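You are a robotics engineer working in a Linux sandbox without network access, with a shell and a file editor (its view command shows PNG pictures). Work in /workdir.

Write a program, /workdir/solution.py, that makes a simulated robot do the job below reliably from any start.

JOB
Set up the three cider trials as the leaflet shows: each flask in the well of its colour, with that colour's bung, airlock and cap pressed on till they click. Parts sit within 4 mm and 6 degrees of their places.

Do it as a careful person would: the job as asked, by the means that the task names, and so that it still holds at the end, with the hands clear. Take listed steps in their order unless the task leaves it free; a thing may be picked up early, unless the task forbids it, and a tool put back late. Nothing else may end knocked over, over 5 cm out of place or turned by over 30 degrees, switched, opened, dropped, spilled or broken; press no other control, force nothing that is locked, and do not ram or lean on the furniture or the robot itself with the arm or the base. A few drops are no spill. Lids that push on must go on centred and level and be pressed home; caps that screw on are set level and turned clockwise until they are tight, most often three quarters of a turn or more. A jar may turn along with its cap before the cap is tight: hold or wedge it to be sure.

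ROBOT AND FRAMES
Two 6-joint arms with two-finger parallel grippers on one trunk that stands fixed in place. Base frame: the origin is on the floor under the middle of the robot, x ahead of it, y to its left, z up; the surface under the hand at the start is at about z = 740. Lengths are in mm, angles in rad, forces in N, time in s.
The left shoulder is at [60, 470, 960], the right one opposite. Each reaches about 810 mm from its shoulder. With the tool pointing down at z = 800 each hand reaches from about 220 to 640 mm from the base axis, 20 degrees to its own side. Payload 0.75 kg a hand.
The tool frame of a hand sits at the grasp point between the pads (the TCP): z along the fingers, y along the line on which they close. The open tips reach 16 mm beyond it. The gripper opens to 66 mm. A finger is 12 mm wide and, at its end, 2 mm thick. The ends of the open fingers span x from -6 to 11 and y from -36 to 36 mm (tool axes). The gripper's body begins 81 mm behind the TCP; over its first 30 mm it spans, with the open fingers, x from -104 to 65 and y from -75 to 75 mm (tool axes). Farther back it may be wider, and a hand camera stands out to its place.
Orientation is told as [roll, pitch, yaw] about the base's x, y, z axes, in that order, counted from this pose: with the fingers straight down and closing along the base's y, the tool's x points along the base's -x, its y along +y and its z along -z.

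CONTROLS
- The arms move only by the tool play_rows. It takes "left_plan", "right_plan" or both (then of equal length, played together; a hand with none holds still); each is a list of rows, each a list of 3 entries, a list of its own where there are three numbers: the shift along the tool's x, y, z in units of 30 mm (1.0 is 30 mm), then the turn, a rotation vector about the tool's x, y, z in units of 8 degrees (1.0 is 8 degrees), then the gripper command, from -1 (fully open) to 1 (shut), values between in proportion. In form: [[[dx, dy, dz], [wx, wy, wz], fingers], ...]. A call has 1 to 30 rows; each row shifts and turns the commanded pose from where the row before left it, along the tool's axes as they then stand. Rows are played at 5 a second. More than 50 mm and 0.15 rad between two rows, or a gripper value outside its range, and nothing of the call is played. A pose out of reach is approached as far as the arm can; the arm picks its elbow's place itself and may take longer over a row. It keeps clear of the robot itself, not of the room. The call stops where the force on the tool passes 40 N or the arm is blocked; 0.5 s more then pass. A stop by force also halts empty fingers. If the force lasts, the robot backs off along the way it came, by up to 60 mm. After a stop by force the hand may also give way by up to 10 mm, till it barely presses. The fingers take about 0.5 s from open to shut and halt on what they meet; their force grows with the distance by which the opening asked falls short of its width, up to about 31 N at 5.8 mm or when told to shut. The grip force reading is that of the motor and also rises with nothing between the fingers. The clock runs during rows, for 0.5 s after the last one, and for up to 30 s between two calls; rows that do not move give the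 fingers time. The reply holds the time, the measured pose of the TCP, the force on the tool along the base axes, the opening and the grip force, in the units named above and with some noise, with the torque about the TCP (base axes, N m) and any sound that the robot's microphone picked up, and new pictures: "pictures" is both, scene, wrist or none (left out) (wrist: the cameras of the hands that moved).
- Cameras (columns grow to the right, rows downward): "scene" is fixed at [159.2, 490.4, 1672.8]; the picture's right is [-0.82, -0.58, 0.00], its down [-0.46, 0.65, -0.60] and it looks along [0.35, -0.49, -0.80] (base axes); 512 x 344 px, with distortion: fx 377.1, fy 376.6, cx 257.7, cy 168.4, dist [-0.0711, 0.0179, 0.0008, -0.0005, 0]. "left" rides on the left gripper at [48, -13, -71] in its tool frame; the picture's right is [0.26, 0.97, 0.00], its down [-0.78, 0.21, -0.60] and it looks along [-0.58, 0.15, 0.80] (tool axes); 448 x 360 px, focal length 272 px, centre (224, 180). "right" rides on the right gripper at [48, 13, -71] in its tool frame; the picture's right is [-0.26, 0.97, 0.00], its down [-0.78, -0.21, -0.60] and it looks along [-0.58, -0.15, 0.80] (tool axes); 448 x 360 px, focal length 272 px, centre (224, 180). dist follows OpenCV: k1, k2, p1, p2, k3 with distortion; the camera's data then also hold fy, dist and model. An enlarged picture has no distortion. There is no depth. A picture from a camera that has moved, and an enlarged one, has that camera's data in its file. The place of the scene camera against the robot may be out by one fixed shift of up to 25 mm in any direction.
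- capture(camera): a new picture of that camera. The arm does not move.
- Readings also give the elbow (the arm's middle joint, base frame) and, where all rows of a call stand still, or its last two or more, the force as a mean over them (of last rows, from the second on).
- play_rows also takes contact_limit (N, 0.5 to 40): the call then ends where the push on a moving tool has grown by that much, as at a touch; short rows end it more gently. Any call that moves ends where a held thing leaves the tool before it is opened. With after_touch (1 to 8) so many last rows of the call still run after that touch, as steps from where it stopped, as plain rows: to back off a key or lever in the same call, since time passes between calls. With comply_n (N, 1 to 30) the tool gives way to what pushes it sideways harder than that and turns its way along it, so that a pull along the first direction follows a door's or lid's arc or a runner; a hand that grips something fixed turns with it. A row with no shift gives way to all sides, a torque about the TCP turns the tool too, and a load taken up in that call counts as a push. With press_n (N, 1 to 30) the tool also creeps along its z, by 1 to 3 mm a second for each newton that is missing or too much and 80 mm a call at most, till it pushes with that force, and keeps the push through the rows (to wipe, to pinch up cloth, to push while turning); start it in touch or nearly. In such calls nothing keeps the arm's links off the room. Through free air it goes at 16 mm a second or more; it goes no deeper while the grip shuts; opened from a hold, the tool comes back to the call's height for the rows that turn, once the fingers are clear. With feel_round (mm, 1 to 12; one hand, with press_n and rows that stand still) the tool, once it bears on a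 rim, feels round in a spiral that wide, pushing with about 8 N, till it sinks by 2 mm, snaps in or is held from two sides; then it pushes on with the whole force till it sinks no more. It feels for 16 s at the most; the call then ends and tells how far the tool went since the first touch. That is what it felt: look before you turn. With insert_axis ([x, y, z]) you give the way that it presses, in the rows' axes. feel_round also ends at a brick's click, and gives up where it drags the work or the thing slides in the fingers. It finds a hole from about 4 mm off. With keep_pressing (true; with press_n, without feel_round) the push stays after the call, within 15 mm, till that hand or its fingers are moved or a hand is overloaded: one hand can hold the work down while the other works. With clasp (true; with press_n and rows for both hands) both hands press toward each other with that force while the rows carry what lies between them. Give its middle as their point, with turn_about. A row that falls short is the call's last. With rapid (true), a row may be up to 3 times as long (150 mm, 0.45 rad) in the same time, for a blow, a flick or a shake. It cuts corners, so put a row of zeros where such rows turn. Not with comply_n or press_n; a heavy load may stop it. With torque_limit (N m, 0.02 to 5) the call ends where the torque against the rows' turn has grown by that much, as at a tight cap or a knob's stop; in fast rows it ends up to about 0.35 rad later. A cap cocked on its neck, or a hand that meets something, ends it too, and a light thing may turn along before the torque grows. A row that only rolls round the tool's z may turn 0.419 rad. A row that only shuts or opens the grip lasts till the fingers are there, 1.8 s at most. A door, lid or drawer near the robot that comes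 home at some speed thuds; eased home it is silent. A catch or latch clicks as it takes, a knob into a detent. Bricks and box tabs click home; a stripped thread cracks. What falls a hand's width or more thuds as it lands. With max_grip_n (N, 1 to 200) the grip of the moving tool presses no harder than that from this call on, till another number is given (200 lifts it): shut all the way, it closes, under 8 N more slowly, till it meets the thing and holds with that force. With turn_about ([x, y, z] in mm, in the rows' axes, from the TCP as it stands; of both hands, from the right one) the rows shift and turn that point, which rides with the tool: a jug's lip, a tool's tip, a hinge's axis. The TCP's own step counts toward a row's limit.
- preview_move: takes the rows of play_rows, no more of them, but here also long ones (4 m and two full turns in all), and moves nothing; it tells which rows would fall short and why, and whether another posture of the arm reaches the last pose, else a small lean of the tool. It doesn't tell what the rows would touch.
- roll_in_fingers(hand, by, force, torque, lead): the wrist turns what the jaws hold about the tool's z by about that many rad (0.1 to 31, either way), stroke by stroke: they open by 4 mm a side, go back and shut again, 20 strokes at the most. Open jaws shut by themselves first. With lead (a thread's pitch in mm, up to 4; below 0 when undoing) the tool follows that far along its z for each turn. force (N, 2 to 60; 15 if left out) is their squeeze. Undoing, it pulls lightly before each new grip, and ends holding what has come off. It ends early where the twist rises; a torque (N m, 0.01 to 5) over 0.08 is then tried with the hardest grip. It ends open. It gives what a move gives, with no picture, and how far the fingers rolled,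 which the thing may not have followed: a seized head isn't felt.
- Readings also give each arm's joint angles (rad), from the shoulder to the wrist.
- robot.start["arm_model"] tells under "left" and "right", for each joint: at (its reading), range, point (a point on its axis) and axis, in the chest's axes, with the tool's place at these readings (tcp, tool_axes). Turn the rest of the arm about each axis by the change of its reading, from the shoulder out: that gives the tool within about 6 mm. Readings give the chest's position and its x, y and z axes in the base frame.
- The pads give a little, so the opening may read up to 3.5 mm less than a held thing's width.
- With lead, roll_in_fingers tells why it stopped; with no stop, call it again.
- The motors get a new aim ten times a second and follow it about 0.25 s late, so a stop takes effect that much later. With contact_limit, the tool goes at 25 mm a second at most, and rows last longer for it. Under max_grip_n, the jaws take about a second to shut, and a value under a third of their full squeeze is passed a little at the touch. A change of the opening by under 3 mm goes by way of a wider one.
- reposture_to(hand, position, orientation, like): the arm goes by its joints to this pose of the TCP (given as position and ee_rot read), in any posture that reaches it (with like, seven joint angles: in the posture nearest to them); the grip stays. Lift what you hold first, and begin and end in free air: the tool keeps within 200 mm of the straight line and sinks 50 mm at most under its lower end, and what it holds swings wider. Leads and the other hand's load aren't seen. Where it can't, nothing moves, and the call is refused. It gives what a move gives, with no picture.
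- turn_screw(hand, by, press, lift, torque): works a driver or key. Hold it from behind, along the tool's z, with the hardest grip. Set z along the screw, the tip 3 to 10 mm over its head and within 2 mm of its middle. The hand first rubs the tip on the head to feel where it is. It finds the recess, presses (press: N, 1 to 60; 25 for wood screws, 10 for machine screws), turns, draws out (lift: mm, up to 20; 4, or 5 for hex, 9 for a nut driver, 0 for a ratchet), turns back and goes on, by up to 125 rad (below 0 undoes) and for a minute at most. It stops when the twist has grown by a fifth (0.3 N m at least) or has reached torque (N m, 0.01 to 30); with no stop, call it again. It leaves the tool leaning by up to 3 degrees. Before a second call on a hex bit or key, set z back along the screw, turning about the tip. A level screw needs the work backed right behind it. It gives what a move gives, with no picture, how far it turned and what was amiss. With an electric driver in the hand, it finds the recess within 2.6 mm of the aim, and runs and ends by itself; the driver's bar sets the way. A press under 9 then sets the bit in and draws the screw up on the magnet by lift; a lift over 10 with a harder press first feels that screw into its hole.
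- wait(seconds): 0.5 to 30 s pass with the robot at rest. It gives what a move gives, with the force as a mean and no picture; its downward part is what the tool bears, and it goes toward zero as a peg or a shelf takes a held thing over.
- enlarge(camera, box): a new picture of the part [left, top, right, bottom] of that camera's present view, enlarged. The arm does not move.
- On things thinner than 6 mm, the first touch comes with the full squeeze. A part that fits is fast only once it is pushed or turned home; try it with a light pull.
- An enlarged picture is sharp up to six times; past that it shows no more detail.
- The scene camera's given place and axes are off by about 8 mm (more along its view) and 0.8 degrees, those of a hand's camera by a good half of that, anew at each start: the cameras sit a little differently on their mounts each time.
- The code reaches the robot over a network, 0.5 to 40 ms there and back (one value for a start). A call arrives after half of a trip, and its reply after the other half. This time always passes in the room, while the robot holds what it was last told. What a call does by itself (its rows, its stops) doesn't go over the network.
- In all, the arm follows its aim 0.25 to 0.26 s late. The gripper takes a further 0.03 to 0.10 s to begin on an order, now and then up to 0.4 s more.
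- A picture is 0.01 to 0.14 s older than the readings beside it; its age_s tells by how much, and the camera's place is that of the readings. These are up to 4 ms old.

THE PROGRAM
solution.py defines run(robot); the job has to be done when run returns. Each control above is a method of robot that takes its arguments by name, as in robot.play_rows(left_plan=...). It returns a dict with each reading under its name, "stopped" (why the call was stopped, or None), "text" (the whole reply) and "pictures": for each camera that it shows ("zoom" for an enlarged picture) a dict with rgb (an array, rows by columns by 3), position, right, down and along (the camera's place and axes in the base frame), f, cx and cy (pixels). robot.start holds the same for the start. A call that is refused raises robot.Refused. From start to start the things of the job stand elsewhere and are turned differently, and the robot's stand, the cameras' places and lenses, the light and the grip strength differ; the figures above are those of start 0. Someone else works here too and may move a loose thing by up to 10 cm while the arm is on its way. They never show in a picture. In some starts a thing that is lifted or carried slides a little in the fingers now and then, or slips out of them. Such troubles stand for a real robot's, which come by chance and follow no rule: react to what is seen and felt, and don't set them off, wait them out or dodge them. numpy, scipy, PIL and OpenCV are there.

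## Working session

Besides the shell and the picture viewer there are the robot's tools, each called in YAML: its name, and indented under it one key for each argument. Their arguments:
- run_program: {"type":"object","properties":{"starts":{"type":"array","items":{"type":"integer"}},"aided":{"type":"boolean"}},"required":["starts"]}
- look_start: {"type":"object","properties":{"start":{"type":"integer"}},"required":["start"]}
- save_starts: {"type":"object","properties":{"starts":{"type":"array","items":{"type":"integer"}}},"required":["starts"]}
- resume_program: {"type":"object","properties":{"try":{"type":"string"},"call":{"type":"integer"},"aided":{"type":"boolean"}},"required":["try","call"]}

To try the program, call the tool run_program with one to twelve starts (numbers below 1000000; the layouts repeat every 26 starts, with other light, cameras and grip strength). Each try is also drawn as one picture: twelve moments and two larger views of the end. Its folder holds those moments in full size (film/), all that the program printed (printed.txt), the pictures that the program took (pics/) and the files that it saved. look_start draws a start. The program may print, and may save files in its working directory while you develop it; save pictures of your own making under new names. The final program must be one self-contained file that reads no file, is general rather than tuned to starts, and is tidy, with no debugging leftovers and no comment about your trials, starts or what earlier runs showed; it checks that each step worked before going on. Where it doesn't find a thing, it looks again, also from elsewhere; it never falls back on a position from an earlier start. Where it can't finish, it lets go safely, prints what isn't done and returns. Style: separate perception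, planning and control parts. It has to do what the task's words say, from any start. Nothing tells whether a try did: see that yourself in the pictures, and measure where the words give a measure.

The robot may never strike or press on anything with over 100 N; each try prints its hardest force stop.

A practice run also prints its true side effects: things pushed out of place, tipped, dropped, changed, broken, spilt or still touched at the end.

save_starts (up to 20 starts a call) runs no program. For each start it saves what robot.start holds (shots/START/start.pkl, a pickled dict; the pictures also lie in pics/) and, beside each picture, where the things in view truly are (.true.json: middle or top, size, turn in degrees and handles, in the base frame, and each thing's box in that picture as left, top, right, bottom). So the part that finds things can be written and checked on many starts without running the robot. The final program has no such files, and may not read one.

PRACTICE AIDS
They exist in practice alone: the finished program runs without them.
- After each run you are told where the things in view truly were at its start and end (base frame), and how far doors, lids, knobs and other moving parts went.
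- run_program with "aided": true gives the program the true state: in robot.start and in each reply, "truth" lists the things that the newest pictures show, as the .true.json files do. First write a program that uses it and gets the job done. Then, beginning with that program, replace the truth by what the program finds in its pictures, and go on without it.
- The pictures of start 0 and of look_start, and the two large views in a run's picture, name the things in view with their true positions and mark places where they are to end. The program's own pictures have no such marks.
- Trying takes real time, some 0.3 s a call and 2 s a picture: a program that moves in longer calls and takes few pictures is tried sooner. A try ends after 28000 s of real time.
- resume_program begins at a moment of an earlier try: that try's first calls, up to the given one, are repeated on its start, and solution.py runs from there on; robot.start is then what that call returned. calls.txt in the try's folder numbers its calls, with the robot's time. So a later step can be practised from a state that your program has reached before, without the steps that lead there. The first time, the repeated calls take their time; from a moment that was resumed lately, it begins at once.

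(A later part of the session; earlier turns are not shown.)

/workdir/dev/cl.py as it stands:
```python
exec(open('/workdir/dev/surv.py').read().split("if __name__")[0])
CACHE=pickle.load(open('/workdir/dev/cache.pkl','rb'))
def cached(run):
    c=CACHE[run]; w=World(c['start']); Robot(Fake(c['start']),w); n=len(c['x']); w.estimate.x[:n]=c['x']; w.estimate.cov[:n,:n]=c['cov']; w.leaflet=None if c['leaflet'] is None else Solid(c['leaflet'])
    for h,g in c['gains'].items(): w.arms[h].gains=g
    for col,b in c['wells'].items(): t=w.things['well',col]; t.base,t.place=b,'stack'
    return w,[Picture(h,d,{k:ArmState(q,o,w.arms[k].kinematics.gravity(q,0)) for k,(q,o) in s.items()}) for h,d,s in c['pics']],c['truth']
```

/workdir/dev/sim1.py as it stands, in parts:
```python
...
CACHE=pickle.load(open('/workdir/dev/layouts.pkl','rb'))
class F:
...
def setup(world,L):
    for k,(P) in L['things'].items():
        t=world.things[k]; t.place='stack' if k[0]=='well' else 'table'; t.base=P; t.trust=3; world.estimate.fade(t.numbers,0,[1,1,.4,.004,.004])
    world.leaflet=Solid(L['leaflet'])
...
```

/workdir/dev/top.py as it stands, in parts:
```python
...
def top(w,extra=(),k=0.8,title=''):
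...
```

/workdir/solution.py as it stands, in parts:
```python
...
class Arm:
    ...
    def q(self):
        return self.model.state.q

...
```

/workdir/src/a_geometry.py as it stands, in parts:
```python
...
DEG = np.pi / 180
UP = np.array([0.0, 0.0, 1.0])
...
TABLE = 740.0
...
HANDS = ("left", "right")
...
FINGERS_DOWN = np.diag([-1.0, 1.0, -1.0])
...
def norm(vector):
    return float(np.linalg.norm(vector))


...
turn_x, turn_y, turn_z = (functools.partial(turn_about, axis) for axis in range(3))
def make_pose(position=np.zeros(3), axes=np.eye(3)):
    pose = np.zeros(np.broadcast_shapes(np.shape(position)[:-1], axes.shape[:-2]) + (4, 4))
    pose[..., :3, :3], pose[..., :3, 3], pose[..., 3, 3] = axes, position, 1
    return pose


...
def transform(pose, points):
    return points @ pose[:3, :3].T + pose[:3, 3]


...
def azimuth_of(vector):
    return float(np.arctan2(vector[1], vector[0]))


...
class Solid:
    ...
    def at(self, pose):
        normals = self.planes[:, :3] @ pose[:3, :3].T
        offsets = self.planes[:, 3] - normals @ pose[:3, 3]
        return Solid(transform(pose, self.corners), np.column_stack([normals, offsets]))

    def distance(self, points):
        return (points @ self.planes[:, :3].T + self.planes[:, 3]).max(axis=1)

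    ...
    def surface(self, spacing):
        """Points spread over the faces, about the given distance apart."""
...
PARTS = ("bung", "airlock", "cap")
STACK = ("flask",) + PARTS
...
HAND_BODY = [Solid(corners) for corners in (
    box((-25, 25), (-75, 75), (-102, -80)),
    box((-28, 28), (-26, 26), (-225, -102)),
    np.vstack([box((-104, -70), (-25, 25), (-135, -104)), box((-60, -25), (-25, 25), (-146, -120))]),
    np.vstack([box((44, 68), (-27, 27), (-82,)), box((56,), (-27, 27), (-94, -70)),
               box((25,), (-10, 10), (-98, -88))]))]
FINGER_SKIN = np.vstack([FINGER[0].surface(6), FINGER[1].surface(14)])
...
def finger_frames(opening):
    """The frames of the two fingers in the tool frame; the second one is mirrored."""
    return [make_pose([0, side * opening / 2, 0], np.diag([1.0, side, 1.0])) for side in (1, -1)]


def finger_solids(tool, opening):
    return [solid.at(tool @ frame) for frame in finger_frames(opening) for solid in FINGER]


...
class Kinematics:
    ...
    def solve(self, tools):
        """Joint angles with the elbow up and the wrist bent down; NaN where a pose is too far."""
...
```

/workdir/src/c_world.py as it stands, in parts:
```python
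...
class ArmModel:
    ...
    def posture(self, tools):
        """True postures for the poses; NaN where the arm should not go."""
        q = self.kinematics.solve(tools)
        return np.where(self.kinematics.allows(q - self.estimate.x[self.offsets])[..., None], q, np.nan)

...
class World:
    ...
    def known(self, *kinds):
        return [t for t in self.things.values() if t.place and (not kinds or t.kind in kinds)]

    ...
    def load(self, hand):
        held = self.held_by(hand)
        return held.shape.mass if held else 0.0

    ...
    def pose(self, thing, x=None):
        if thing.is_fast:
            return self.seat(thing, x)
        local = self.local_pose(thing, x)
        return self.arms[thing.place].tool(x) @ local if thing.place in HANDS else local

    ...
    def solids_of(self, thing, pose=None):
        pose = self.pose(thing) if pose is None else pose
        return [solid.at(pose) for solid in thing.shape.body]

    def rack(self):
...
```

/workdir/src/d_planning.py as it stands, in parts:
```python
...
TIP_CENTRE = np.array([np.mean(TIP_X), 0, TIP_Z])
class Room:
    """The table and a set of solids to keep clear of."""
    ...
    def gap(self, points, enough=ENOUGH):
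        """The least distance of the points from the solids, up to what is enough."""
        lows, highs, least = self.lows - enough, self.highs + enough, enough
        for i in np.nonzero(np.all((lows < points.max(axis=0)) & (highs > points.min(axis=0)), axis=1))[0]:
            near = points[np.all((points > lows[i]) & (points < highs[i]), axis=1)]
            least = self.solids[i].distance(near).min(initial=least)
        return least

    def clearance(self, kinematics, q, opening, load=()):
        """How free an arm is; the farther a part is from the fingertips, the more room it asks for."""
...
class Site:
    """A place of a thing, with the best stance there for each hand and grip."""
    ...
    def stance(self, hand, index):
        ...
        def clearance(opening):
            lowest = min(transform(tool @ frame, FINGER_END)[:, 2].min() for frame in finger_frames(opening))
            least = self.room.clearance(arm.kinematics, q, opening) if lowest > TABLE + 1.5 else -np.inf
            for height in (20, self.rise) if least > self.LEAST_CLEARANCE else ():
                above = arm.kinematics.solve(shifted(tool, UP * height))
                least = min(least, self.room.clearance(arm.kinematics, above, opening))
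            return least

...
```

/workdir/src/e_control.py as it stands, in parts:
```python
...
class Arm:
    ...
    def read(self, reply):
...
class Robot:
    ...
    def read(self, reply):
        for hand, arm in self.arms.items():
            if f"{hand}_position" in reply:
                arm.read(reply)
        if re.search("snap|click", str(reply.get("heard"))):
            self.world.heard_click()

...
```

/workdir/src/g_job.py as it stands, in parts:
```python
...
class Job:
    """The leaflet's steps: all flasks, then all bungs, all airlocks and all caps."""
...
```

```bash
cd /workdir; cat src/b_perception.py
```

```text
# ======================================================================================
# Perception
# ======================================================================================

class Lens:
    """How a camera's view maps to its picture."""

    def __init__(self, data):
        self.focal, self.centre = data["f"], np.array([data["cx"], data["cy"]])
        self.size = np.array(data["rgb"].shape[1::-1])

    def project(self, camera, points):
        local = (points - camera[:3, 3]) @ camera[:3, :3]
        return self.centre + self.focal * local[..., :2] / np.maximum(local[..., 2:], 1.0)

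    def rays(self, camera, pixels):
        flat = (np.atleast_2d(pixels) - self.centre) / self.focal
        return np.column_stack([flat, np.ones(len(flat))]) @ camera[:3, :3].T

    def on_plane(self, camera, pixel, z):
        """Where the pixel's ray meets the level plane, or None."""
        ray = self.rays(camera, pixel)[0]
        length = (z - camera[2, 3]) / min(ray[2], -1e-6)
        return camera[:3, 3] + ray * length if 0 < length < 1200 else None

    def contains(self, pixels, border=3):
        return np.all((pixels > border) & (pixels < self.size - border), axis=-1)


class Picture(Lens):
    """A hand camera's picture, with the arms' states when it was taken."""

    def __init__(self, hand, data, states):
        super().__init__(data)
        self.hand, self.states, self.rgb = hand, states, data["rgb"]

    def sort_colours(self, gains):
        """Makes a mask and a map of strength for each colour, and laxer masks for the lettered labels."""
        smooth = cv2.GaussianBlur((self.rgb * (gains / np.float32(255))).astype(np.float32), (0, 0), 0.6)
        hue, saturation, self.value = cv2.split(cv2.cvtColor(smooth, cv2.COLOR_RGB2HSV))

        def mask(first_hue, last_hue, least_saturation):
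            in_range = (hue - first_hue) % 360 < (last_hue - first_hue) % 360
            return (in_range & (saturation > least_saturation) & (self.value > 0.1)).astype(np.uint8)

        self.masks = {"red": mask(340, 13, 0.38), "green": mask(80, 165, 0.22), "blue": mask(200, 245, 0.36),
                      "wood": mask(18, 44, 0.26), "foam": mask(28, 75, 0.1)}
        labels = {"red": mask(320, 13, 0.2), "green": mask(72, 175, 0.12), "blue": mask(195, 290, 0.2)}
        self.labels = {colour: labels[colour] & cv2.dilate(self.masks[colour], np.ones((21, 21))) for colour in COLOURS}
        r, g, b = cv2.split(smooth)
        self.strength = {"red": r - 2 * g + b, "green": 2 * g - r - b, "blue": b - (r + g) / 2, "wood": r - b}


def sample(image, pixels):
    return ndimage.map_coordinates(image, [pixels[..., 1] - 0.5, pixels[..., 0] - 0.5],
                                   order=1, mode="nearest", output=np.float32)


def white_balance(images):
    """Gains that make the table grey."""
    pixels = np.vstack([image[::4, ::4].reshape(-1, 3) for image in images]).astype(np.float32)
    top = pixels.max(axis=1)
    grey = np.median(pixels[(np.ptp(pixels, axis=1) < 0.25 * top) & (top > 80) & (top < 245)], axis=0)
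    return np.nan_to_num(grey.mean() / grey, nan=1.0)


def find_edges(mask, strength, pixels, normals, reach):
    """How far along each outward normal the mask ends, and whether it does so within reach."""
    steps = np.arange(-reach - 2, reach + 2.01, 0.5)
    lines = pixels[:, None] + normals[:, None] * steps[None, :, None]
    inside = sample(mask, lines) > 0.5
    leaves = (inside[:, :-1] & ~inside[:, 1:])[:, 4:-4]
    nearest = np.where(leaves, np.abs(steps[4:-5] + 0.25), np.inf).argmin(axis=1) + 4
    window = nearest[:, None] + np.arange(-4, 5)
    fall = np.take_along_axis(-np.diff(sample(strength, lines), axis=1), window, axis=1)
    weight = np.maximum(fall, 0) ** 2 + 1e-9
    return (weight * (steps[window] + 0.25)).sum(axis=1) / weight.sum(axis=1), leaves.any(axis=1)


def polygon_normals(polygon):
    """Outward normals of a convex polygon's sides."""
    sides = np.roll(polygon, -1, axis=0) - polygon
    normals = np.column_stack([sides[:, 1], -sides[:, 0]])
    normals /= np.linalg.norm(normals, axis=1, keepdims=True) + 1e-9
    return normals * np.sign((normals * (polygon - polygon.mean(axis=0))).sum())


def hull_order(pixels):
    return cv2.convexHull(pixels.astype(np.float32), returnPoints=False)[:, 0]


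def covered(hull_pixels, pixels, margin):
    """Which pixels lie within the margin of the convex hull of the others."""
    polygon = hull_pixels[hull_order(hull_pixels)]
    normals = polygon_normals(polygon)
    return (pixels @ normals.T - (polygon * normals).sum(axis=1)).max(axis=1) < margin


def silhouette(sections, project):
    """Points on the outline of a union of convex sections, with its normals in the picture."""
    images = [project(section) for section in sections]
    all_points, all_normals = [], []
    for section, image in zip(sections, images):
        order = hull_order(image)
        corners, polygon = section[order], image[order]
        lengths = np.linalg.norm(np.roll(polygon, -1, axis=0) - polygon, axis=1) + 1e-9
        run = np.concatenate([[0], np.cumsum(lengths)])
        stations = np.linspace(0, run[-1], int(np.clip(run[-1] / 2, 16, 64)), endpoint=False)
        side = np.searchsorted(run, stations, "right") - 1
        share = ((stations - run[side]) / lengths[side])[:, None]
        points = corners[side] * (1 - share) + np.roll(corners, -1, axis=0)[side] * share
        free = np.ones(len(points), bool)
        for neighbour in images:
            if neighbour is not image:
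                free &= ~covered(neighbour, project(points), 0.7)
        all_points.append(points[free])
        all_normals.append(polygon_normals(polygon)[side][free])
    return np.vstack(all_points), np.vstack(all_normals)


def ring_outline(project):
    """Both edges of a well's painted ring."""
    inner, outer = (circle(radius, 0, 40) for radius in RING_RADII)
    normals = [polygon_normals(project(edge)) for edge in (inner, outer)]
    normals = [n + np.roll(n, 1, axis=0) for n in normals]
    normals = np.vstack([-normals[0], normals[1]])
    return np.vstack([inner, outer]), normals / (np.linalg.norm(normals, axis=1, keepdims=True) + 1e-9)


def band_outline(project, eye):
    """The edges of that side of a flask's label which faces the eye."""
    half = np.arccos(min(BAND_RADIUS / max(norm(eye[:2]), 1.0), 0.99))
    low, high = BAND_HEIGHTS

    def on_band(angle, z):
        angle, z = np.broadcast_arrays(azimuth_of(eye) + angle, z)
        return np.column_stack([BAND_RADIUS * np.cos(angle), BAND_RADIUS * np.sin(angle), z])

    arc, post = np.linspace(-0.85, 0.85, 24) * half, np.linspace(low + 3, high - 3, 7)
    edges = [(on_band(arc, z), on_band(arc + 0.02, z), on_band(arc, (low + high) / 2)) for z in (low, high)]
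    edges += [(on_band(a, post), on_band(a, post + 1), on_band(a * 0.7, post)) for a in (-half, half)]
    points, ahead, inward = (np.vstack(part) for part in zip(*edges))
    along = project(ahead) - project(points)
    normals = np.column_stack([along[:, 1], -along[:, 0]]) / (np.linalg.norm(along, axis=1)[:, None] + 1e-9)
    return points, normals * np.sign((normals * (project(points) - project(inward))).sum(axis=1))[:, None]


@dataclass
class Scene:
    """What can keep a thing's outline from being seen: solids, and parts of its own colour."""
    solids: list
    same_colour: list = field(default_factory=list)


def outline(kind, pose, picture, camera, scene):
    """The outline of a thing's coloured parts: local points, normals, and which are in sight."""
    def project(local):
        return picture.project(camera, transform(pose, local))

    eye = transform(inverse(pose), camera[:3, 3])
    if kind == "well":
        points, normals = ring_outline(project)
    elif kind == "flask":
        points, normals = band_outline(project, eye)
    else:
        points, normals = silhouette(SHAPES[kind].marks, project)
    pixels, placed = project(points), transform(pose, points)
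    in_sight = picture.contains(pixels) & ((placed - camera[:3, 3]) @ camera[:3, 2] > 20)
    if kind == "airlock":
        in_sight &= ~SHAPES[kind].body[-1].hides(eye, points, 0.3)
    if kind == "flask":
        in_sight &= np.arctan2(eye[2] - BAND_HEIGHTS[0], norm(eye[:2]) - BAND_RADIUS) < 68 * DEG
    ray = placed.mean(axis=0) - camera[:3, 3]
    spread = np.linalg.norm(points - points.mean(axis=0), axis=1).max()
    for solid in scene.solids:
        towards = solid.centre - camera[:3, 3]
        if norm(towards - ray * np.clip(towards @ ray / (ray @ ray), 0, 1)) < solid.radius + spread + 2:
            in_sight &= ~solid.hides(camera[:3, 3], placed, 0.5)
    for mark in scene.same_colour:
        if np.all((mark - camera[:3, 3]) @ camera[:3, 2] > 20):
            in_sight &= ~covered(picture.project(camera, mark), pixels, 2.0)
    return points, normals, in_sight


def nudged(pose, change):
    """The pose shifted in its parent's frame and tipped about its own x and y."""
    return make_pose(pose[:3, 3] + change[:3], pose[:3, :3] @ rotation([change[3], change[4], 0]))


LEAST_MATCH = {"flask": 0.5, "stand": 0.6, "well": 0.7, "bung": 0.7, "airlock": 0.7, "cap": 0.7}


@dataclass
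class Sighting:
    """A shape fitted to a picture, with the edges that bear it out."""
    kind: str
    colour: str
    pose: np.ndarray
    points: np.ndarray
    normals: np.ndarray
    edges: np.ndarray
    scale: float
    swelling: float
    in_sight: float
    match: float
    vividness: float

    @property
    def convincing(self):
        return (self.match > LEAST_MATCH[self.kind] + 0.1 and self.in_sight > 0.5
                and abs(self.swelling) < 0.8 + 0.6 * self.scale)

    @property
    def score(self):
        return self.match + 0.25 * self.in_sight + self.vividness


def fit_outline(kind, colour, guess, spread, reach, picture, camera, scene):
    """Moves the guess, within about its spread, till its outline lies on the picture's edges."""
    middle = transform(guess, SHAPES[kind].marks[-1].mean(axis=0))
    depth = (middle - camera[:3, 3]) @ camera[:3, 2]
    if depth < 40:
        return None
    scale = picture.focal / depth
    mask = picture.labels[colour] if kind == "flask" else picture.masks[colour]
    if kind in ("flask", "stand"):
        mask = cv2.morphologyEx(mask, cv2.MORPH_CLOSE, np.ones((int(3 * scale) * 2 + 3,) * 2, np.uint8))
    tolerance = max(1.3, (1.6 if kind in ("flask", "stand") else 0.9) * scale)
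    reaches = np.geomspace(max(reach * scale, 2 * tolerance), 1.5 * tolerance, 6)
    change, spread = np.zeros(6), np.append(spread, 0.6 + 0.3 * scale)
    for step, span in enumerate([*reaches, tolerance]):
        pose = nudged(guess, change)
        points, normals, in_sight = outline(kind, pose, picture, camera, scene)
        if in_sight.sum() < 8:
            return None
        points, normals = points[in_sight], normals[in_sight]
        pixels = picture.project(camera, transform(pose, points))
        offsets, found = find_edges(mask, picture.strength[colour], pixels + normals * change[5], normals, span)
        if found.sum() < 8:
            return None
        if step == len(reaches):
            break
        slopes = np.column_stack([
            ((picture.project(camera, transform(nudged(guess, change + d), points)) - pixels)
             * normals).sum(axis=1) / d.sum() for d in np.diag([0.1, 0.1, 0.1, 1e-3, 1e-3, 0])[:5]]
            + [np.ones(len(points))])
        weights = found / (1 + (offsets / (0.5 * span)) ** 2) * 24 / len(points) / (0.2 * span) ** 2
        normal = slopes.T @ (slopes * weights[:, None]) + np.diag(spread ** -2.0)
        change += np.linalg.solve(normal, slopes.T @ (weights * offsets) - change / spread ** 2)
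    found &= np.abs(offsets) < tolerance
    edges = pixels + normals * (offsets + change[5])[:, None]
    vividness = sample(picture.strength[colour], edges - normals * 2.5 * scale).mean()
    return Sighting(kind, colour, pose, points[found], normals[found], edges[found],
                    scale, change[5], in_sight.mean(), found.mean(), vividness)


def top_has_hole(sighting, picture, camera):
    """Whether the middle of a round part's top is darker than the rest of it; None if unclear."""
    height = SHAPES[sighting.kind].height
    if angle_between(sighting.pose[:3, 2], camera[:3, 3] - sighting.pose[:3, 3]) > 68 * DEG:
        return None
    middle, rim = (sample(picture.value, picture.project(camera, transform(sighting.pose, ring)))
                   for ring in (revolved([(1, height), (3, height)]), circle(11, height, 16)))
    return bool(np.percentile(middle, 25) < 0.8 * np.median(rim))


def shows_foam(sighting, picture, camera):
    """Whether the foam on the cider is where a sighted flask would have it."""
    pixels = picture.project(camera, transform(sighting.pose, revolved([(14, FOAM_HEIGHT), (28, FOAM_HEIGHT)])))
    return (sample(picture.masks["foam"], pixels) * picture.contains(pixels)).mean() > 0.45


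def resting_pose(kind, position, azimuth=0.0, floor=TABLE):
    axes = lying(azimuth) if kind in LYING_KINDS else np.eye(3)
    return make_pose([position[0], position[1], floor + REST_HEIGHT[kind]], axes)


def is_lying(pose):
    return abs(pose[2, 2]) < 0.7


def resting_spread(pose, across, height, tilt):
    return np.array([across, across, height, tilt, 0.5 if is_lying(pose) else tilt])


def on_table(position):
    return all(low < value < high for value, (low, high) in zip(position, TABLE_AREA))


def template_guesses(kind, mask, picture, camera):
    """Places where the mask, seen from above, looks most like a well's ring or like the stand."""
    cell = 3.0
    xs, ys = (np.arange(low, high, cell) for low, high in TABLE_AREA)
    z = TABLE + REST_HEIGHT[kind] + (7 if kind == "stand" else 0)
    grid = np.stack(np.meshgrid(xs, ys, [z], indexing="ij"), axis=-1)[:, :, 0]
    pixels = picture.project(camera, grid)
    above = sample(mask, pixels) * picture.contains(pixels)
    u, v = np.mgrid[-36:37, -36:37] * cell
    guesses = []
    for azimuth in np.arange(0, np.pi, 10 * DEG) if kind == "stand" else [0.0]:
        if kind == "stand":
            c, s = np.cos(azimuth), np.sin(azimuth)
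            beyond = np.maximum(np.abs(u * c + v * s) - 85, np.abs(v * c - u * s) - 26)
        else:
            beyond = np.abs(np.hypot(u, v) - np.mean(RING_RADII)) - 4
        core, surround = beyond < 0, (beyond > 6) & (beyond < 18)
        response = cv2.filter2D(above, -1, (core / core.sum() - surround / surround.sum()).astype(np.float32))
        i, j = np.unravel_index(response.argmax(), response.shape)
        guesses.append((response[i, j], resting_pose(kind, (xs[i], ys[j]), azimuth)))
    strength, pose = max(guesses, key=lambda guess: guess[0])
    return [pose] if strength > (0.5 if kind == "stand" else 0.15) else []


def blob_guesses(kind, mask, picture, camera, floor=TABLE):
    """Poses on a level floor in which a thing of this kind could explain a patch of the mask."""
    middle = floor + {"flask": np.mean(BAND_HEIGHTS), "bung": 22, "airlock": 16, "cap": 11}[kind]
    least, most = {"flask": (200, 4000), "bung": (350, 3000), "airlock": (70, 2500), "cap": (350, 3000)}[kind]
    if kind == "flask":
        mask = cv2.morphologyEx(mask, cv2.MORPH_CLOSE, np.ones((5, 5), np.uint8))
    count, labels, stats, centroids = cv2.connectedComponentsWithStats(mask)
    guesses = []
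    for label in np.nonzero(stats[1:, cv2.CC_STAT_AREA] >= 20)[0] + 1:
        spot = picture.on_plane(camera, centroids[label] + 0.5, middle)
        if spot is None or not on_table(spot):
            continue
        scale = picture.focal / ((spot - camera[:3, 3]) @ camera[:3, 2])
        area = stats[label, cv2.CC_STAT_AREA] / scale ** 2
        if not least < area < most:
            continue
        if kind == "flask":
            away = turn_z(azimuth_of(spot - camera[:3, 3]))
            guesses += [resting_pose(kind, spot + away @ [28, side, 0]) for side in (0, -22, 22)]
            continue
        depth = cv2.distanceTransform((labels == label).astype(np.uint8), cv2.DIST_L2, 5) / scale
        for _ in range(3):
            row, column = np.unravel_index(depth.argmax(), depth.shape)
            spot = picture.on_plane(camera, [column + 0.5, row + 0.5], middle)
            if spot is None or depth.max() < (3 if kind == "airlock" else 9):
                break
            if kind != "airlock":
                guesses.append(resting_pose(kind, spot, floor=floor))
            elif depth.max() < 13:
                guesses += [resting_pose(kind, spot - 21 * lying(azimuth)[:, 2], azimuth, floor)
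                            for azimuth in np.arange(8) * np.pi / 4]
                if floor == TABLE:
                    guesses.append(make_pose(picture.on_plane(camera, [column, row], floor + 22) - 18 * UP))
            cv2.circle(depth, (int(column), int(row)), int(max(24, 1.6 * depth.max()) * scale), 0, -1)
    return guesses


def finger_edges(darkest, picture, mount, reach):
    """Outline points of the open fingertips in the tool frame, their normals and their edges."""
    points, normals = [], []
    for frame in finger_frames(picture.states[picture.hand].opening):
        tip, tip_normals = silhouette([transform(frame, FINGER_END)], lambda p: picture.project(mount, p))
        near_end = tip[:, 2] > -14
        points.append(tip[near_end])
        normals.append(tip_normals[near_end])
    points, normals = np.vstack(points), np.vstack(normals)
    pixels = picture.project(mount, points)
    level = cv2.threshold((darkest * 255).clip(0, 255).astype(np.uint8), 0, 255, cv2.THRESH_OTSU)[0] / 255
    offsets, found = find_edges((darkest < level).astype(np.uint8), -darkest, pixels, normals, reach)
    found &= picture.contains(pixels)
    return points[found], normals[found], (pixels + normals * offsets[:, None])[found]


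def triangulate(shots):
    """Points in space from the features that pairs of pictures share; shots are (picture, camera)."""
    sift, matcher = cv2.SIFT_create(), cv2.BFMatcher()
    features = []
    for picture, camera in shots:
        keys, descriptors = sift.detectAndCompute(cv2.cvtColor(picture.rgb, cv2.COLOR_RGB2GRAY), None)
        if len(keys) > 10:
            rays = picture.rays(camera, np.array([key.pt for key in keys]) + 0.5)
            features.append((camera[:3, 3], rays / np.linalg.norm(rays, axis=1, keepdims=True), descriptors))
    points = []
    for (eye_a, rays_a, seen_a), (eye_b, rays_b, seen_b) in itertools.combinations(features, 2):
        for best, second in matcher.knnMatch(seen_a, seen_b, k=2):
            a, b = rays_a[best.queryIdx], rays_b[best.trainIdx]
            if best.distance < 0.8 * second.distance and a @ b < np.cos(8 * DEG):
                lengths = np.linalg.solve([[1, -a @ b], [a @ b, -1]], [(eye_b - eye_a) @ a, (eye_b - eye_a) @ b])
                ends = eye_a + a * lengths[0], eye_b + b * lengths[1]
                if lengths.min() > 120 and norm(ends[0] - ends[1]) < 5:
                    points.append(np.mean(ends, axis=0))
    return np.reshape(points, (-1, 3))


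def find_leaflet(points):
    """The leaning sheet on which most of the raised points lie, as a solid, or None."""
    points = points[(points[:, 2] > TABLE + 15) & (points[:, 2] < TABLE + LEAFLET_HEIGHT)]
    if len(points) < 15:
        return None
    fits = []
    for yaw in np.arange(-35, 35.1, 0.5) * DEG:
        local = points @ turn_z(yaw)
        feet = local[:, 0] - (local[:, 2] - TABLE) * np.tan(LEAFLET_LEAN)
        votes = np.exp(-0.5 * ((feet[:, None] - feet) / 4) ** 2)
        on_sheet = votes[votes.sum(axis=1).argmax()] > 0.2
        fits.append((votes.sum(axis=1).max(), yaw, np.median(feet[on_sheet]), local[on_sheet, 1]))
    strength, yaw, foot, along = max(fits, key=lambda fit: fit[0])
    if strength < 12:
        return None
    within = (along > along[:, None] - 5) & (along < along[:, None] + LEAFLET_WIDTH - 15)
    first, last = np.percentile(along[within[within.sum(axis=1).argmax()]], [2, 98])
    sides = (min(last + 15 - LEAFLET_WIDTH, first - 15), max(first - 15 + LEAFLET_WIDTH, last + 15))
    top = box((foot + LEAFLET_HEIGHT * np.tan(LEAFLET_LEAN),), sides, (TABLE + LEAFLET_HEIGHT,))
    return Solid(np.vstack([box((foot, foot + LEAFLET_DEPTH), sides, (TABLE,)), top]) @ turn_z(yaw).T)
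```

View /workdir/start0/pics/000_scene.png

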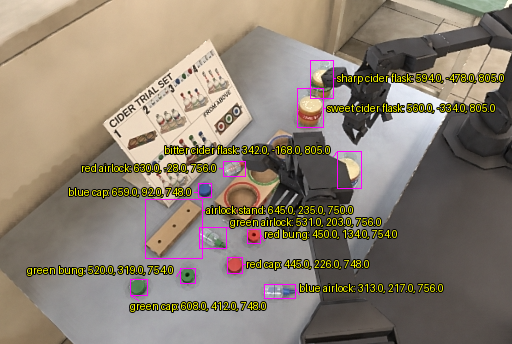

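```bash
cd /workdir; cat dev/load.py; cat dev/mklay.py; ls shots | head -40; cat > dev/far1.py <<'E'
exec(open('/workdir/dev/sim1.py').read().split("if __name__")[0])
def far(n,kind,colour,alone=False):
    R=F(); job=Job(R); w=job.world; setup(w,CACHE[n]); pl=job.planner; th=w.things[kind,colour]; P=w.pose(th)
    room=pl.room(without=w.known(*STACK) if alone else [th]); own=Room(w.solids_of(th))
    az,sl,ro=(v.ravel()*DEG for v in np.meshgrid(np.arange(-70,71,10),np.arange(25,91,5),np.arange(-180,180,10)))
    res=[]
    for hand,arm in w.arms.items():
        k=arm.kinematics; k.high[1]=1.2
        for t,name,over in ((22,'collar',4),(42,'cup',4),(55,'cup',4),(68,'cup',4)):
            c=transform(P,UP*t); a=P[:3,2]
            axes=turn_z(azimuth_of(c-k.shoulder)+az)@turn_y(-(np.pi/2-sl))@FINGERS_DOWN@turn_z(ro)
            tools=make_pose(c-axes@(TIP_CENTRE-over*UP),axes); q=arm.posture(tools)
            skew=np.degrees(np.arcsin(np.abs(axes[:,:,1]@a)))
            ok=np.nonzero(np.isfinite(q[:,0]))[0]; ok=ok[np.argsort(skew[ok])]
            for i in ok:
                if skew[i]>70: break
                best=None
                for op in (26,32,42,48,56,66):
                    fs=np.vstack([transform(tools[i]@f,FINGER_SKIN) for f in finger_frames(op)])
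                    if fs[:,2].min()<TABLE+1 : break
                    g=own.gap(fs)
                    if g<3.5: continue
                    cl=room.clearance(k,q[i],op)
                    if cl>2: best=(op,round(g,1),round(cl,1)); break
                if best: res.append((round(skew[i]),hand,name,t,'az',round(az[i]/DEG),'sl',round(sl[i]/DEG),'roll',round(ro[i]/DEG),'yz',round(axes[i,2,1],2),best)); break
    c=transform(P,UP*38)
    print(n,th,c[:2].round(),'R',[round(norm((c-w.arms[h].kinematics.shoulder)[:2])) for h in HANDS],'alone' if alone else '')
    for r in sorted(res)[:4]: print('   ',*r)
    return res
for n in sorted(CACHE):
    R=F(); job=Job(R); w=job.world; setup(w,CACHE[n]); pl=job.planner
    for h in HANDS: w.arms[h].kinematics.high[1]=1.2
    for th in w.known(*PARTS):
        room=pl.room(without=[th]); S=Site(w,th.kind,w.pose(th),room)
        if not any(S.stance(h,i) for h in HANDS for i in range(len(S.grips))):
            if th.kind=='airlock':
                r=far(n,th.kind,th.colour)
                if not r or min(r)[0]>20: far(n,th.kind,th.colour,True)
            else: print(n,th,'NONE',[round(norm((w.pose(th)[:3,3]-w.arms[h].kinematics.shoulder)[:2])) for h in HANDS])
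E
time OMP_NUM_THREADS=1 python dev/far1.py
```

```text
import glob,pickle,sys,json,time,os
for _p in sorted(glob.glob('/workdir/src/[a-z]_*.py')): exec(compile(open(_p).read(),_p,'exec'))
np.set_printoptions(suppress=True,precision=2,linewidth=200)
NAMES={'sweet cider flask':('flask','red'),'sharp cider flask':('flask','green'),'bitter cider flask':('flask','blue'),'airlock stand':('stand','wood')}
for _k in ('bung','airlock','cap'):
    for _c in COLOURS: NAMES[f'{_c} {_k}']=(_k,_c)
def load_log(run):
    f=open(glob.glob(f'/workdir/runs/{run}/log.pkl')[0],'rb'); out=[]
    while True:
        try: x=pickle.load(f)
        except (EOFError,pickle.UnpicklingError): return out
        if isinstance(x,list): return x
        out.append(x)
exec(open('/workdir/dev/cl.py').read())
out={}
for run in CACHE:
    w,pics,truth=cached(run); w.review(pics); L={}
    errs=[transform(w.pose(w.things[NAMES[n]]),UP*w.things[NAMES[n]].shape.height/2)-t['centre'] for n,t in truth.items() if n in NAMES and w.things[NAMES[n]].place]
    e=np.median(errs,axis=0)*[1,1,0]
    for t in w.known('well'): L['well',t.colour]=resting_pose('well',w.pose(t)[:3,3]-e)
    for n,t in truth.items():
        if n not in NAMES: continue
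        th=w.things[NAMES[n]]; c=np.array(t['centre'])
        if th.kind=='airlock':
            if t['tilt']<45: P=make_pose(c-38*UP)
            else:
                az=azimuth_of(w.pose(th)[:3,2]) if th.place else (t['yaw']-90)*DEG
                P=make_pose(c-38*lying(az)[:,2],lying(az))
        elif th.kind=='stand': P=resting_pose('stand',c,t['yaw']*DEG)
        else: P=resting_pose(th.kind,c)
        L[NAMES[n]]=P
    if w.leaflet: out[int(run.split('start')[1])]=dict(things=L,leaflet=w.leaflet.corners-e)
pickle.dump(out,open('/workdir/dev/layouts.pkl','wb'))
0
1
10
11
12
13
14
15
16
17
18
19
2
20
21
22
23
24
25
3
4
5
6
7
8
9
0 red airlock [630. -28.] R [757, 721] 
0 red airlock [630. -28.] R [757, 721] alone
2 red airlock [616.  33.] R [707, 750] 
    0 left collar 22 az 0 sl 60 roll -120 yz -0.43 (26, np.float64(4.5), np.float64(12.6))
    11 left cup 42 az -20 sl 50 roll 30 yz 0.32 (48, np.float64(6.1), np.float64(5.0))
2 blue airlock [ 614. -100.] R [795, 666] 
    0 right collar 22 az -30 sl 60 roll -110 yz -0.47 (26, np.float64(4.8), np.float64(3.8))
    2 right cup 55 az -40 sl 60 roll -120 yz -0.43 (42, np.float64(4.7), np.float64(2.5))
    3 right cup 42 az -30 sl 65 roll -110 yz -0.4 (42, np.float64(4.7), np.float64(5.6))
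7 green airlock [575.  81.] R [645, 754] 
    11 left cup 55 az -20 sl 70 roll -70 yz -0.32 (56, np.float64(10.7), np.float64(2.2))
    18 left cup 42 az 40 sl 50 roll -20 yz -0.22 (66, np.float64(11.2), np.float64(2.1))
    30 left cup 68 az -10 sl 75 roll -80 yz -0.25 (66, np.float64(10.0), np.float64(2.3))
7 red airlock [625. -13.] R [743, 727] 
    0 right collar 22 az 0 sl 50 roll 10 yz 0.11 (26, np.float64(3.9), np.float64(7.1))
9 red airlock [584.  30.] R [684, 724] 
    40 left cup 68 az 20 sl 60 roll -30 yz -0.25 (66, np.float64(5.8), np.float64(3.1))
    58 left cup 55 az -10 sl 65 roll 140 yz 0.27 (66, np.float64(5.5), np.float64(4.4))
9 red airlock [584.  30.] R [684, 724] alone
    11 left cup 68 az 20 sl 60 roll -60 yz -0.43 (42, np.float64(3.8), np.float64(3.1))
    41 left cup 55 az 20 sl 60 roll -30 yz -0.25 (66, np.float64(5.3), np.float64(3.0))
9 blue airlock [640.  25.] R [731, 763] 
9 blue airlock [640.  25.] R [731, 763] alone
    42 left collar 22 az -20 sl 35 roll 10 yz 0.14 (66, np.float64(4.5), np.float64(2.1))
9 blue cap NONE [648, 741]
12 green airlock [626.  10.] R [729, 742] 
    32 left cup 68 az -30 sl 35 roll 20 yz 0.28 (56, np.float64(4.6), np.float64(3.1))
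12 green airlock [626.  10.] R [729, 742] alone
    32 left cup 68 az -30 sl 35 roll 20 yz 0.28 (56, np.float64(4.6), np.float64(3.1))
12 red airlock [743. 238.] R [721, 984] 
    1 left collar 22 az 10 sl 45 roll 100 yz 0.7 (26, np.float64(4.8), np.float64(2.7))
    57 left cup 55 az 10 sl 45 roll -20 yz -0.24 (66, np.float64(3.7), np.float64(9.4))
16 red airlock [694. 100.] R [734, 853] 
16 red airlock [694. 100.] R [734, 853] alone
16 blue airlock [596. -56.] R [751, 677] 
    1 right collar 22 az 40 sl 50 roll 20 yz 0.22 (26, np.float64(3.8), np.float64(3.1))
    2 right cup 42 az 30 sl 45 roll 10 yz 0.12 (42, np.float64(4.8), np.float64(2.0))
    2 right cup 68 az 0 sl 55 roll -30 yz -0.29 (42, np.float64(4.8), np.float64(4.5))
    6 right cup 55 az 0 sl 60 roll -20 yz -0.17 (42, np.float64(4.2), np.float64(2.1))
20 red airlock [682.  56.] R [747, 815] 
20 red airlock [682.  56.] R [747, 815] alone
    0 left cup 68 az -20 sl 40 roll -20 yz -0.26 (42, np.float64(4.8), np.float64(2.8))
23 green airlock [635. -44.] R [771, 716] 
    1 right cup 68 az 20 sl 45 roll -30 yz -0.35 (42, np.float64(4.5), np.float64(5.2))
    2 right cup 42 az 20 sl 45 roll -30 yz -0.35 (42, np.float64(4.4), np.float64(6.0))
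    2 right cup 55 az 20 sl 45 roll -30 yz -0.35 (42, np.float64(4.5), np.float64(6.0))
    15 right collar 22 az 10 sl 40 roll -20 yz -0.26 (48, np.float64(4.8), np.float64(2.5))
real	1m1.364s
user	0m44.434s
sys	0m0.212s
```

```bash
cd /workdir; cat dev/top.py; python - <<'E'
import pickle,numpy as np
st=pickle.load(open('dev/st0.pkl','rb'))
m=st['arm_model']['left']
for k,v in m.items(): print(k,v)
E
ls shots/0 shots/0/pics; cat shots/0/pics/*scene.true.json | head -c 1500
```

```text
# top view of a layout's model, optionally with a hand
exec(open('/workdir/dev/sim1.py').read().split("if __name__")[0])
def top(w,extra=(),k=0.8,title=''):
    im=np.full((int(700*k),int(1100*k),3),200,np.uint8)
    P=lambda p:np.column_stack([(650-p[:,1])*k,(900-p[:,0])*k]).astype(np.int32)
    def poly(c,col,fill=True):
        h=cv2.convexHull(P(c)); (cv2.fillConvexPoly(im,h,col) if fill else cv2.polylines(im,[h],True,col))
    for s in w.furniture(): poly(s.corners,(150,170,190))
    C=dict(red=(0,0,220),green=(0,160,0),blue=(220,80,0),wood=(80,140,190))
    for t in w.known():
        for s in w.solids_of(t): poly(s.corners,C[t.colour],t.kind!='flask')
    for s in extra: poly(s.corners,(0,0,0),False)
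    for h in HANDS: cv2.circle(im,tuple(P(w.arms[h].kinematics.shoulder[None])[0].tolist()),int(742*k),(90,90,90))
    cv2.putText(im,title,(5,20),0,0.7,(0,0,0),2); return im
if __name__=='__main__':
    ims=[]
    for n in map(int,sys.argv[1:]):
        job=Job(F()); setup(job.world,CACHE[n]); ims.append(top(job.world,k=0.55,title=str(n)))
    ims+=[ims[0]*0]*(-len(ims)%3); cv2.imwrite('/workdir/dev/m.png',np.vstack([np.hstack(ims[i:i+3]) for i in range(0,len(ims),3)]))
at [0.88261, 0.16965, 0.0, 1.42454, 0.00087, 1.56765, 0.87895]
range [[-3.05433, 3.05433], [-1.81514, 1.22173], [0.0, 0.0], [0.03491, 3.10669], [-3.05433, 3.05433], [-1.8326, 2.19911], [-3.05433, 3.05433]]
point [[60.0, 470.0, -48.1], [60.0, 470.0, 0.0], [60.0, 470.0, 0.0], [129.4, 385.6, 285.6], [256.4, 231.1, 281.0], [319.9, 153.9, 278.6], [318.5, 155.5, 173.9]]
axis [[0.0, 0.0, -1.0], [0.7724, 0.6351, 0.0], [0.0, 0.0, 0.0], [0.7724, 0.6351, 0.0], [-0.635, 0.7722, 0.0234], [0.7724, 0.6352, -0.0008], [0.0135, -0.0152, 0.9998]]
slides [False, False, False, False, False, False, False]
tcp [317.3, 156.9, 78.9]
tool_axes [[-0.9999, 0.0028, 0.0128], [0.003, 0.9999, 0.0151], [-0.0127, 0.0152, -0.9998]]
shots/0:
pics
start.pkl

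shots/0/pics:
000_left.json
000_left.png
000_left.true.json
000_right.json
000_right.png
000_right.true.json
000_scene.json
000_scene.png
000_scene.true.json
{"time_s": 0.0, "things": [{"name": "sweet cider flask", "centre": [560.0, -334.0, 805.0], "size": [80.0, 80.0, 130.0], "yaw": -138.0, "tilt": 0, "foot_top_z": [740.0, 870.0], "box": [297, 88, 323, 127]}, {"name": "sharp cider flask", "centre": [594.0, -478.0, 805.0], "size": [80.0, 80.0, 130.0], "yaw": -139.0, "tilt": 0, "foot_top_z": [740.0, 870.0], "box": [310, 60, 333, 98]}, {"name": "bitter cider flask", "centre": [342.0, -168.0, 805.0], "size": [80.0, 80.0, 130.0], "yaw": 104.0, "tilt": 0, "foot_top_z": [740.0, 870.0], "box": [337, 151, 361, 188]}, {"name": "red bung", "centre": [450.0, 134.0, 754.0], "size": [34.0, 32.0, 29.0], "yaw": 35.0, "tilt": 0, "foot_top_z": [740.0, 769.0], "box": [247, 229, 260, 243]}, {"name": "red airlock", "centre": [630.0, -28.0, 756.0], "size": [32.0, 31.0, 76.0], "yaw": -24.0, "tilt": 90, "foot_top_z": [740.0, 771.0], "box": [223, 161, 245, 176]}, {"name": "red cap", "centre": [445.0, 226.0, 748.0], "size": [39.0, 39.0, 16.0], "yaw": -126.0, "tilt": 0, "foot_top_z": [740.0, 756.0], "box": [227, 257, 242, 273]}, {"name": "green bung", "centre": [520.0, 319.0, 754.0], "size": [34.0, 32.0, 29.0], "yaw": 145.0, "tilt": 0, "foot_top_z": [740.0, 769.0], "box": [180, 268, 195, 283]}, {"name": "green airlock", "centre": [531.0, 203.0, 756.0], "size": [32.0, 31.0, 76.0], "yaw": 92.0, "tilt": 90, "foot_top_z": [740.0, 771.0], "box": [199, 227, 226, 248]}, {"name": "green cap", "centre": [608.0, 412.0, 748.0], "size": [39.0, 39.0, 16.0], "yaw": 125.
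```

```bash
cd /workdir; cat > dev/far2.py <<'E'
exec(open('/workdir/dev/sim1.py').read().split("if __name__")[0])
def far(n,colour):
    R=F(); job=Job(R); w=job.world; setup(w,CACHE[n]); pl=job.planner; th=w.things['airlock',colour]; P=w.pose(th)
    hard=pl.room(without=w.known(*PARTS)); soft=Room([s for t in w.known(*PARTS) if t is not th for s in w.solids_of(t)]); own=Room(w.solids_of(th))
    az,sl,ro=(v.ravel()*DEG for v in np.meshgrid(np.arange(-70,71,5),np.arange(25,91,5),np.arange(-180,180,5)))
    res=[]
    for hand,arm in w.arms.items():
        k=arm.kinematics; k.high[1]=1.2
        for t,name,over in ((22,'collar',4),(42,'cup',4),(55,'cup',4),(68,'cup',4),(54,'pinch',-9)):
            c=transform(P,UP*t); a=P[:3,2]
            axes=turn_z(azimuth_of(c-k.shoulder)+az)@turn_y(-(np.pi/2-sl))@FINGERS_DOWN@turn_z(ro)
            tools=make_pose(c-axes@(TIP_CENTRE-over*UP),axes); q=arm.posture(tools)
            skew=np.degrees(np.arcsin(np.abs(axes[:,:,1]@a)))
            if name=='pinch': skew=90-skew
            ok=np.nonzero(np.isfinite(q[:,0])&(skew<(25 if name=='pinch' else 50)))[0]; ok=ok[np.argsort(skew[ok])]
            cand=[]
            for i in ok[:600]:
                for op in (26,32,42,48,56,66):
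                    fs=np.vstack([transform(tools[i]@f,FINGER_SKIN) for f in finger_frames(op)])
                    if fs[:,2].min()<TABLE+1 : break
                    g=own.gap(fs)
                    if g<(3.5 if name!='pinch' else 0) or name=='pinch' and op<56: continue
                    cl=hard.clearance(k,q[i],op); cs=soft.gap(fs)
                    cand.append((round(skew[i]/10+max(6-cl,0)+max(4-cs,0)/2,1),hand,name,t,'skew',round(skew[i]),'az',round(az[i]/DEG),'sl',round(sl[i]/DEG),'roll',round(ro[i]/DEG),'yz',round(axes[i,2,1],2),'op',op,'hard',round(cl,1),'soft',round(cs,1))); break
            if cand: res.append(min(cand))
    c=transform(P,UP*38)
    print(n,th,c[:2].round(),'az',round(azimuth_of(P[:3,2])/DEG),'R',[round(norm((c-w.arms[h].kinematics.shoulder)[:2])) for h in HANDS])
    for r in sorted(res)[:3]: print('   ',*r)
for n,c in ((0,'red'),(7,'green'),(9,'red'),(9,'blue'),(12,'green'),(12,'red'),(16,'red'),(20,'red'),(20,'blue')): far(n,c)
E
time OMP_NUM_THREADS=1 python dev/far2.py
```

```text
0 red airlock [630. -28.] az 68 R [757, 721]
    14.9 right cup 42 skew 23 az 10 sl 45 roll 5 yz 0.06 op 48 hard -6.6 soft 60.0
    15.0 right collar 22 skew 1 az 20 sl 50 roll -15 yz -0.17 op 26 hard -8.9 soft 60.0
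    23.4 right cup 55 skew 4 az 5 sl 40 roll 150 yz 0.38 op 42 hard -17.0 soft 60.0
7 green airlock [575.  81.] az 180 R [645, 754]
    0.2 left pinch 54 skew 2 az -50 sl 60 roll -180 yz -0.0 op 56 hard 6.9 soft 39.2
    7.0 left cup 55 skew 3 az -55 sl 65 roll -95 yz -0.42 op 42 hard -0.8 soft 51.8
    8.7 left collar 22 skew 2 az -10 sl 70 roll -50 yz -0.26 op 32 hard -2.4 soft 60.0
9 red airlock [584.  30.] az 51 R [684, 724]
    0.2 left pinch 54 skew 2 az -5 sl 65 roll -5 yz -0.04 op 56 hard 6.6 soft 17.6
    9.6 right collar 22 skew 4 az 25 sl 45 roll 30 yz 0.35 op 32 hard -3.2 soft 17.7
    10.3 left cup 68 skew 6 az 25 sl 60 roll -60 yz -0.43 op 42 hard 1.2 soft -5.9
9 blue airlock [640.  25.] az -105 R [731, 763]
    11.7 left pinch 54 skew 22 az 15 sl 40 roll 15 yz 0.2 op 56 hard -3.5 soft 7.1
    17.3 left collar 22 skew 1 az -10 sl 45 roll 65 yz 0.64 op 26 hard -4.7 soft -8.9
    23.5 left cup 42 skew 42 az -15 sl 35 roll 15 yz 0.21 op 66 hard -3.7 soft -15.2
12 green airlock [626.  10.] az 133 R [729, 742]
    10.4 left cup 68 skew 8 az -25 sl 35 roll -15 yz -0.21 op 42 hard -3.5 soft 4.1
    12.0 right pinch 54 skew 7 az -5 sl 40 roll 0 yz 0.0 op 56 hard 0.1 soft -6.9
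    15.2 left cup 55 skew 4 az -25 sl 30 roll -25 yz -0.37 op 42 hard -8.8 soft 5.2
12 red airlock [743. 238.] az 67 R [721, 984]
    0.0 left collar 22 skew 0 az -10 sl 45 roll 85 yz 0.7 op 26 hard 7.4 soft 60.0
    0.1 left pinch 54 skew 1 az -5 sl 45 roll -180 yz -0.0 op 56 hard 18.7 soft 60.0
16 red airlock [694. 100.] az -114 R [734, 853]
    0.2 left pinch 54 skew 2 az 5 sl 40 roll -180 yz -0.0 op 56 hard 11.0 soft 60.0
    8.4 left collar 22 skew 0 az -10 sl 40 roll 80 yz 0.75 op 26 hard -2.4 soft 60.0
20 red airlock [682.  56.] az 140 R [747, 815]
    5.3 left cup 68 skew 2 az -5 sl 50 roll 0 yz 0.0 op 42 hard 5.6 soft -5.5
    8.3 left cup 55 skew 2 az -5 sl 45 roll -180 yz -0.0 op 42 hard 1.5 soft -3.2
20 blue airlock [654. 109.] az -158 R [695, 830]
    0.2 left collar 22 skew 2 az 15 sl 55 roll 135 yz 0.41 op 42 hard 8.1 soft 5.8
    0.5 left cup 55 skew 3 az -5 sl 60 roll -60 yz -0.43 op 42 hard 7.0 soft 3.5
    2.4 left cup 42 skew 1 az 15 sl 55 roll -45 yz -0.41 op 42 hard 6.4 soft -0.7
real	0m42.932s
user	0m25.822s
sys	0m0.319s
```

```bash
cd /workdir; cat > dev/far3.py <<'E'
exec(open('/workdir/dev/top.py').read().split("if __name__=='__main__':\n    ims")[0])
ims=[]
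for n,colour,hand,t,over,az,sl,ro,op in ((0,'red','right',22,4,20,50,-15,26),(0,'red','right',42,4,10,45,5,48),(9,'blue','left',54,-9,15,40,15,56),(12,'green','left',68,4,-25,35,-15,42)):
    job=Job(F()); w=job.world; setup(w,CACHE[n]); th=w.things['airlock',colour]; P=w.pose(th); k=w.arms[hand].kinematics; c=transform(P,UP*t)
    axes=turn_z(azimuth_of(c-k.shoulder)+az*DEG)@turn_y(-(90-sl)*DEG)@FINGERS_DOWN@turn_z(ro*DEG); T=make_pose(c-axes@(TIP_CENTRE-over*UP),axes)
    sol=finger_solids(T,op)+[s.at(T) for s in HAND_BODY]; names='fe fr fe fr bar wrist bulge cam'.split()
    for nm,s in zip(names,sol):
        pts=s.surface(5)
        print(n,nm,'table',round(pts[:,2].min()-TABLE,1),'rack',w.rack()[0].distance(pts).min().round(1),'leaf',w.leaflet.distance(pts).min().round(1),'others',min((round(x.distance(pts).min(),1),str(u)) for u in w.known() if u is not th for x in w.solids_of(u)))
    print(k.solve(T))
    ims.append(top(w,sol,k=1.6)[200:800,700:1400])
cv2.imwrite('/workdir/dev/m.png',np.vstack([np.hstack(ims[:2]),np.hstack(ims[2:])]))
E
OMP_NUM_THREADS=1 python dev/far3.py
```

```text
0 fe table 7.4 rack -9.4 leaf 91.3 others (np.float64(111.2), 'blue cap')
0 fr table 29.4 rack -1.6 leaf 118.1 others (np.float64(103.4), 'blue bung')
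0 fe table 12.1 rack 19.6 leaf 70.5 others (np.float64(116.0), 'blue cap')
0 fr table 35.2 rack 13.5 leaf 84.5 others (np.float64(131.4), 'blue cap')
0 bar table 60.2 rack 29.2 leaf 88.1 others (np.float64(67.8), 'blue bung')
0 wrist table 83.4 rack 52.4 leaf 138.6 others (np.float64(96.7), 'blue bung')
0 bulge table 130.2 rack 99.2 leaf 151.1 others (np.float64(117.8), 'blue bung')
0 cam table 41.3 rack 10.3 leaf 113.6 others (np.float64(99.7), 'blue bung')
[ 0.57  1.19  0.71  0.46  0.64 -0.97]
0 fe table 11.3 rack -7.7 leaf 89.4 others (np.float64(81.4), 'blue cap')
0 fr table 30.8 rack -0.2 leaf 118.3 others (np.float64(103.4), 'blue cap')
0 fe table 8.2 rack 21.5 leaf 57.3 others (np.float64(108.6), 'blue cap')
0 fr table 27.6 rack 6.1 leaf 74.9 others (np.float64(126.8), 'blue cap')
0 bar table 61.0 rack 30.0 leaf 93.4 others (np.float64(99.3), 'blue bung')
0 wrist table 77.5 rack 46.5 leaf 140.8 others (np.float64(88.1), 'blue bung')
0 bulge table 127.6 rack 96.6 leaf 130.3 others (np.float64(125.8), 'blue bung')
0 cam table 35.1 rack 4.1 leaf 130.0 others (np.float64(87.4), 'blue bung')
[ 0.62  1.2   0.73  0.35  0.46 -0.38]
9 fe table 23.8 rack 58.7 leaf 57.2 others (np.float64(8.4), 'red airlock')
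9 fr table 40.8 rack 28.0 leaf 87.2 others (np.float64(9.5), 'red airlock')
9 fe table 12.2 rack 19.3 leaf 76.6 others (np.float64(8.6), 'red airlock')
9 fr table 28.0 rack 0.1 leaf 112.4 others (np.float64(6.5), 'red airlock')
9 bar table 52.5 rack 21.5 leaf 128.5 others (np.float64(42.0), 'red airlock')
9 wrist table 74.2 rack 43.2 leaf 165.0 others (np.float64(59.8), 'blue cap')
9 bulge table 125.2 rack 94.2 leaf 158.8 others (np.float64(97.4), 'red airlock')
9 cam table 31.5 rack 0.5 leaf 144.0 others (np.float64(20.9), 'blue cap')
[-0.75  1.18  0.79  0.68  0.42 -0.6 ]
12 fe table 5.0 rack 22.6 leaf 82.4 others (np.float64(-3.5), 'wood stand')
12 fr table 17.4 rack 46.9 leaf 83.3 others (np.float64(0.8), 'wood stand')
12 fe table 14.4 rack -3.3 leaf 123.1 others (np.float64(5.9), 'blue airlock')
12 fr table 28.2 rack 19.2 leaf 140.4 others (np.float64(3.6), 'blue airlock')
12 bar table 35.8 rack 44.3 leaf 71.3 others (np.float64(15.8), 'wood stand')
12 wrist table 56.5 rack 75.1 leaf 124.8 others (np.float64(42.1), 'wood stand')
12 bulge table 108.9 rack 88.5 leaf 130.9 others (np.float64(51.8), 'blue airlock')
12 cam table 13.1 rack 78.4 leaf 110.2 others (np.float64(28.9), 'green bung')
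[-0.54  1.12  1.01 -1.29  0.48  1.35]
```

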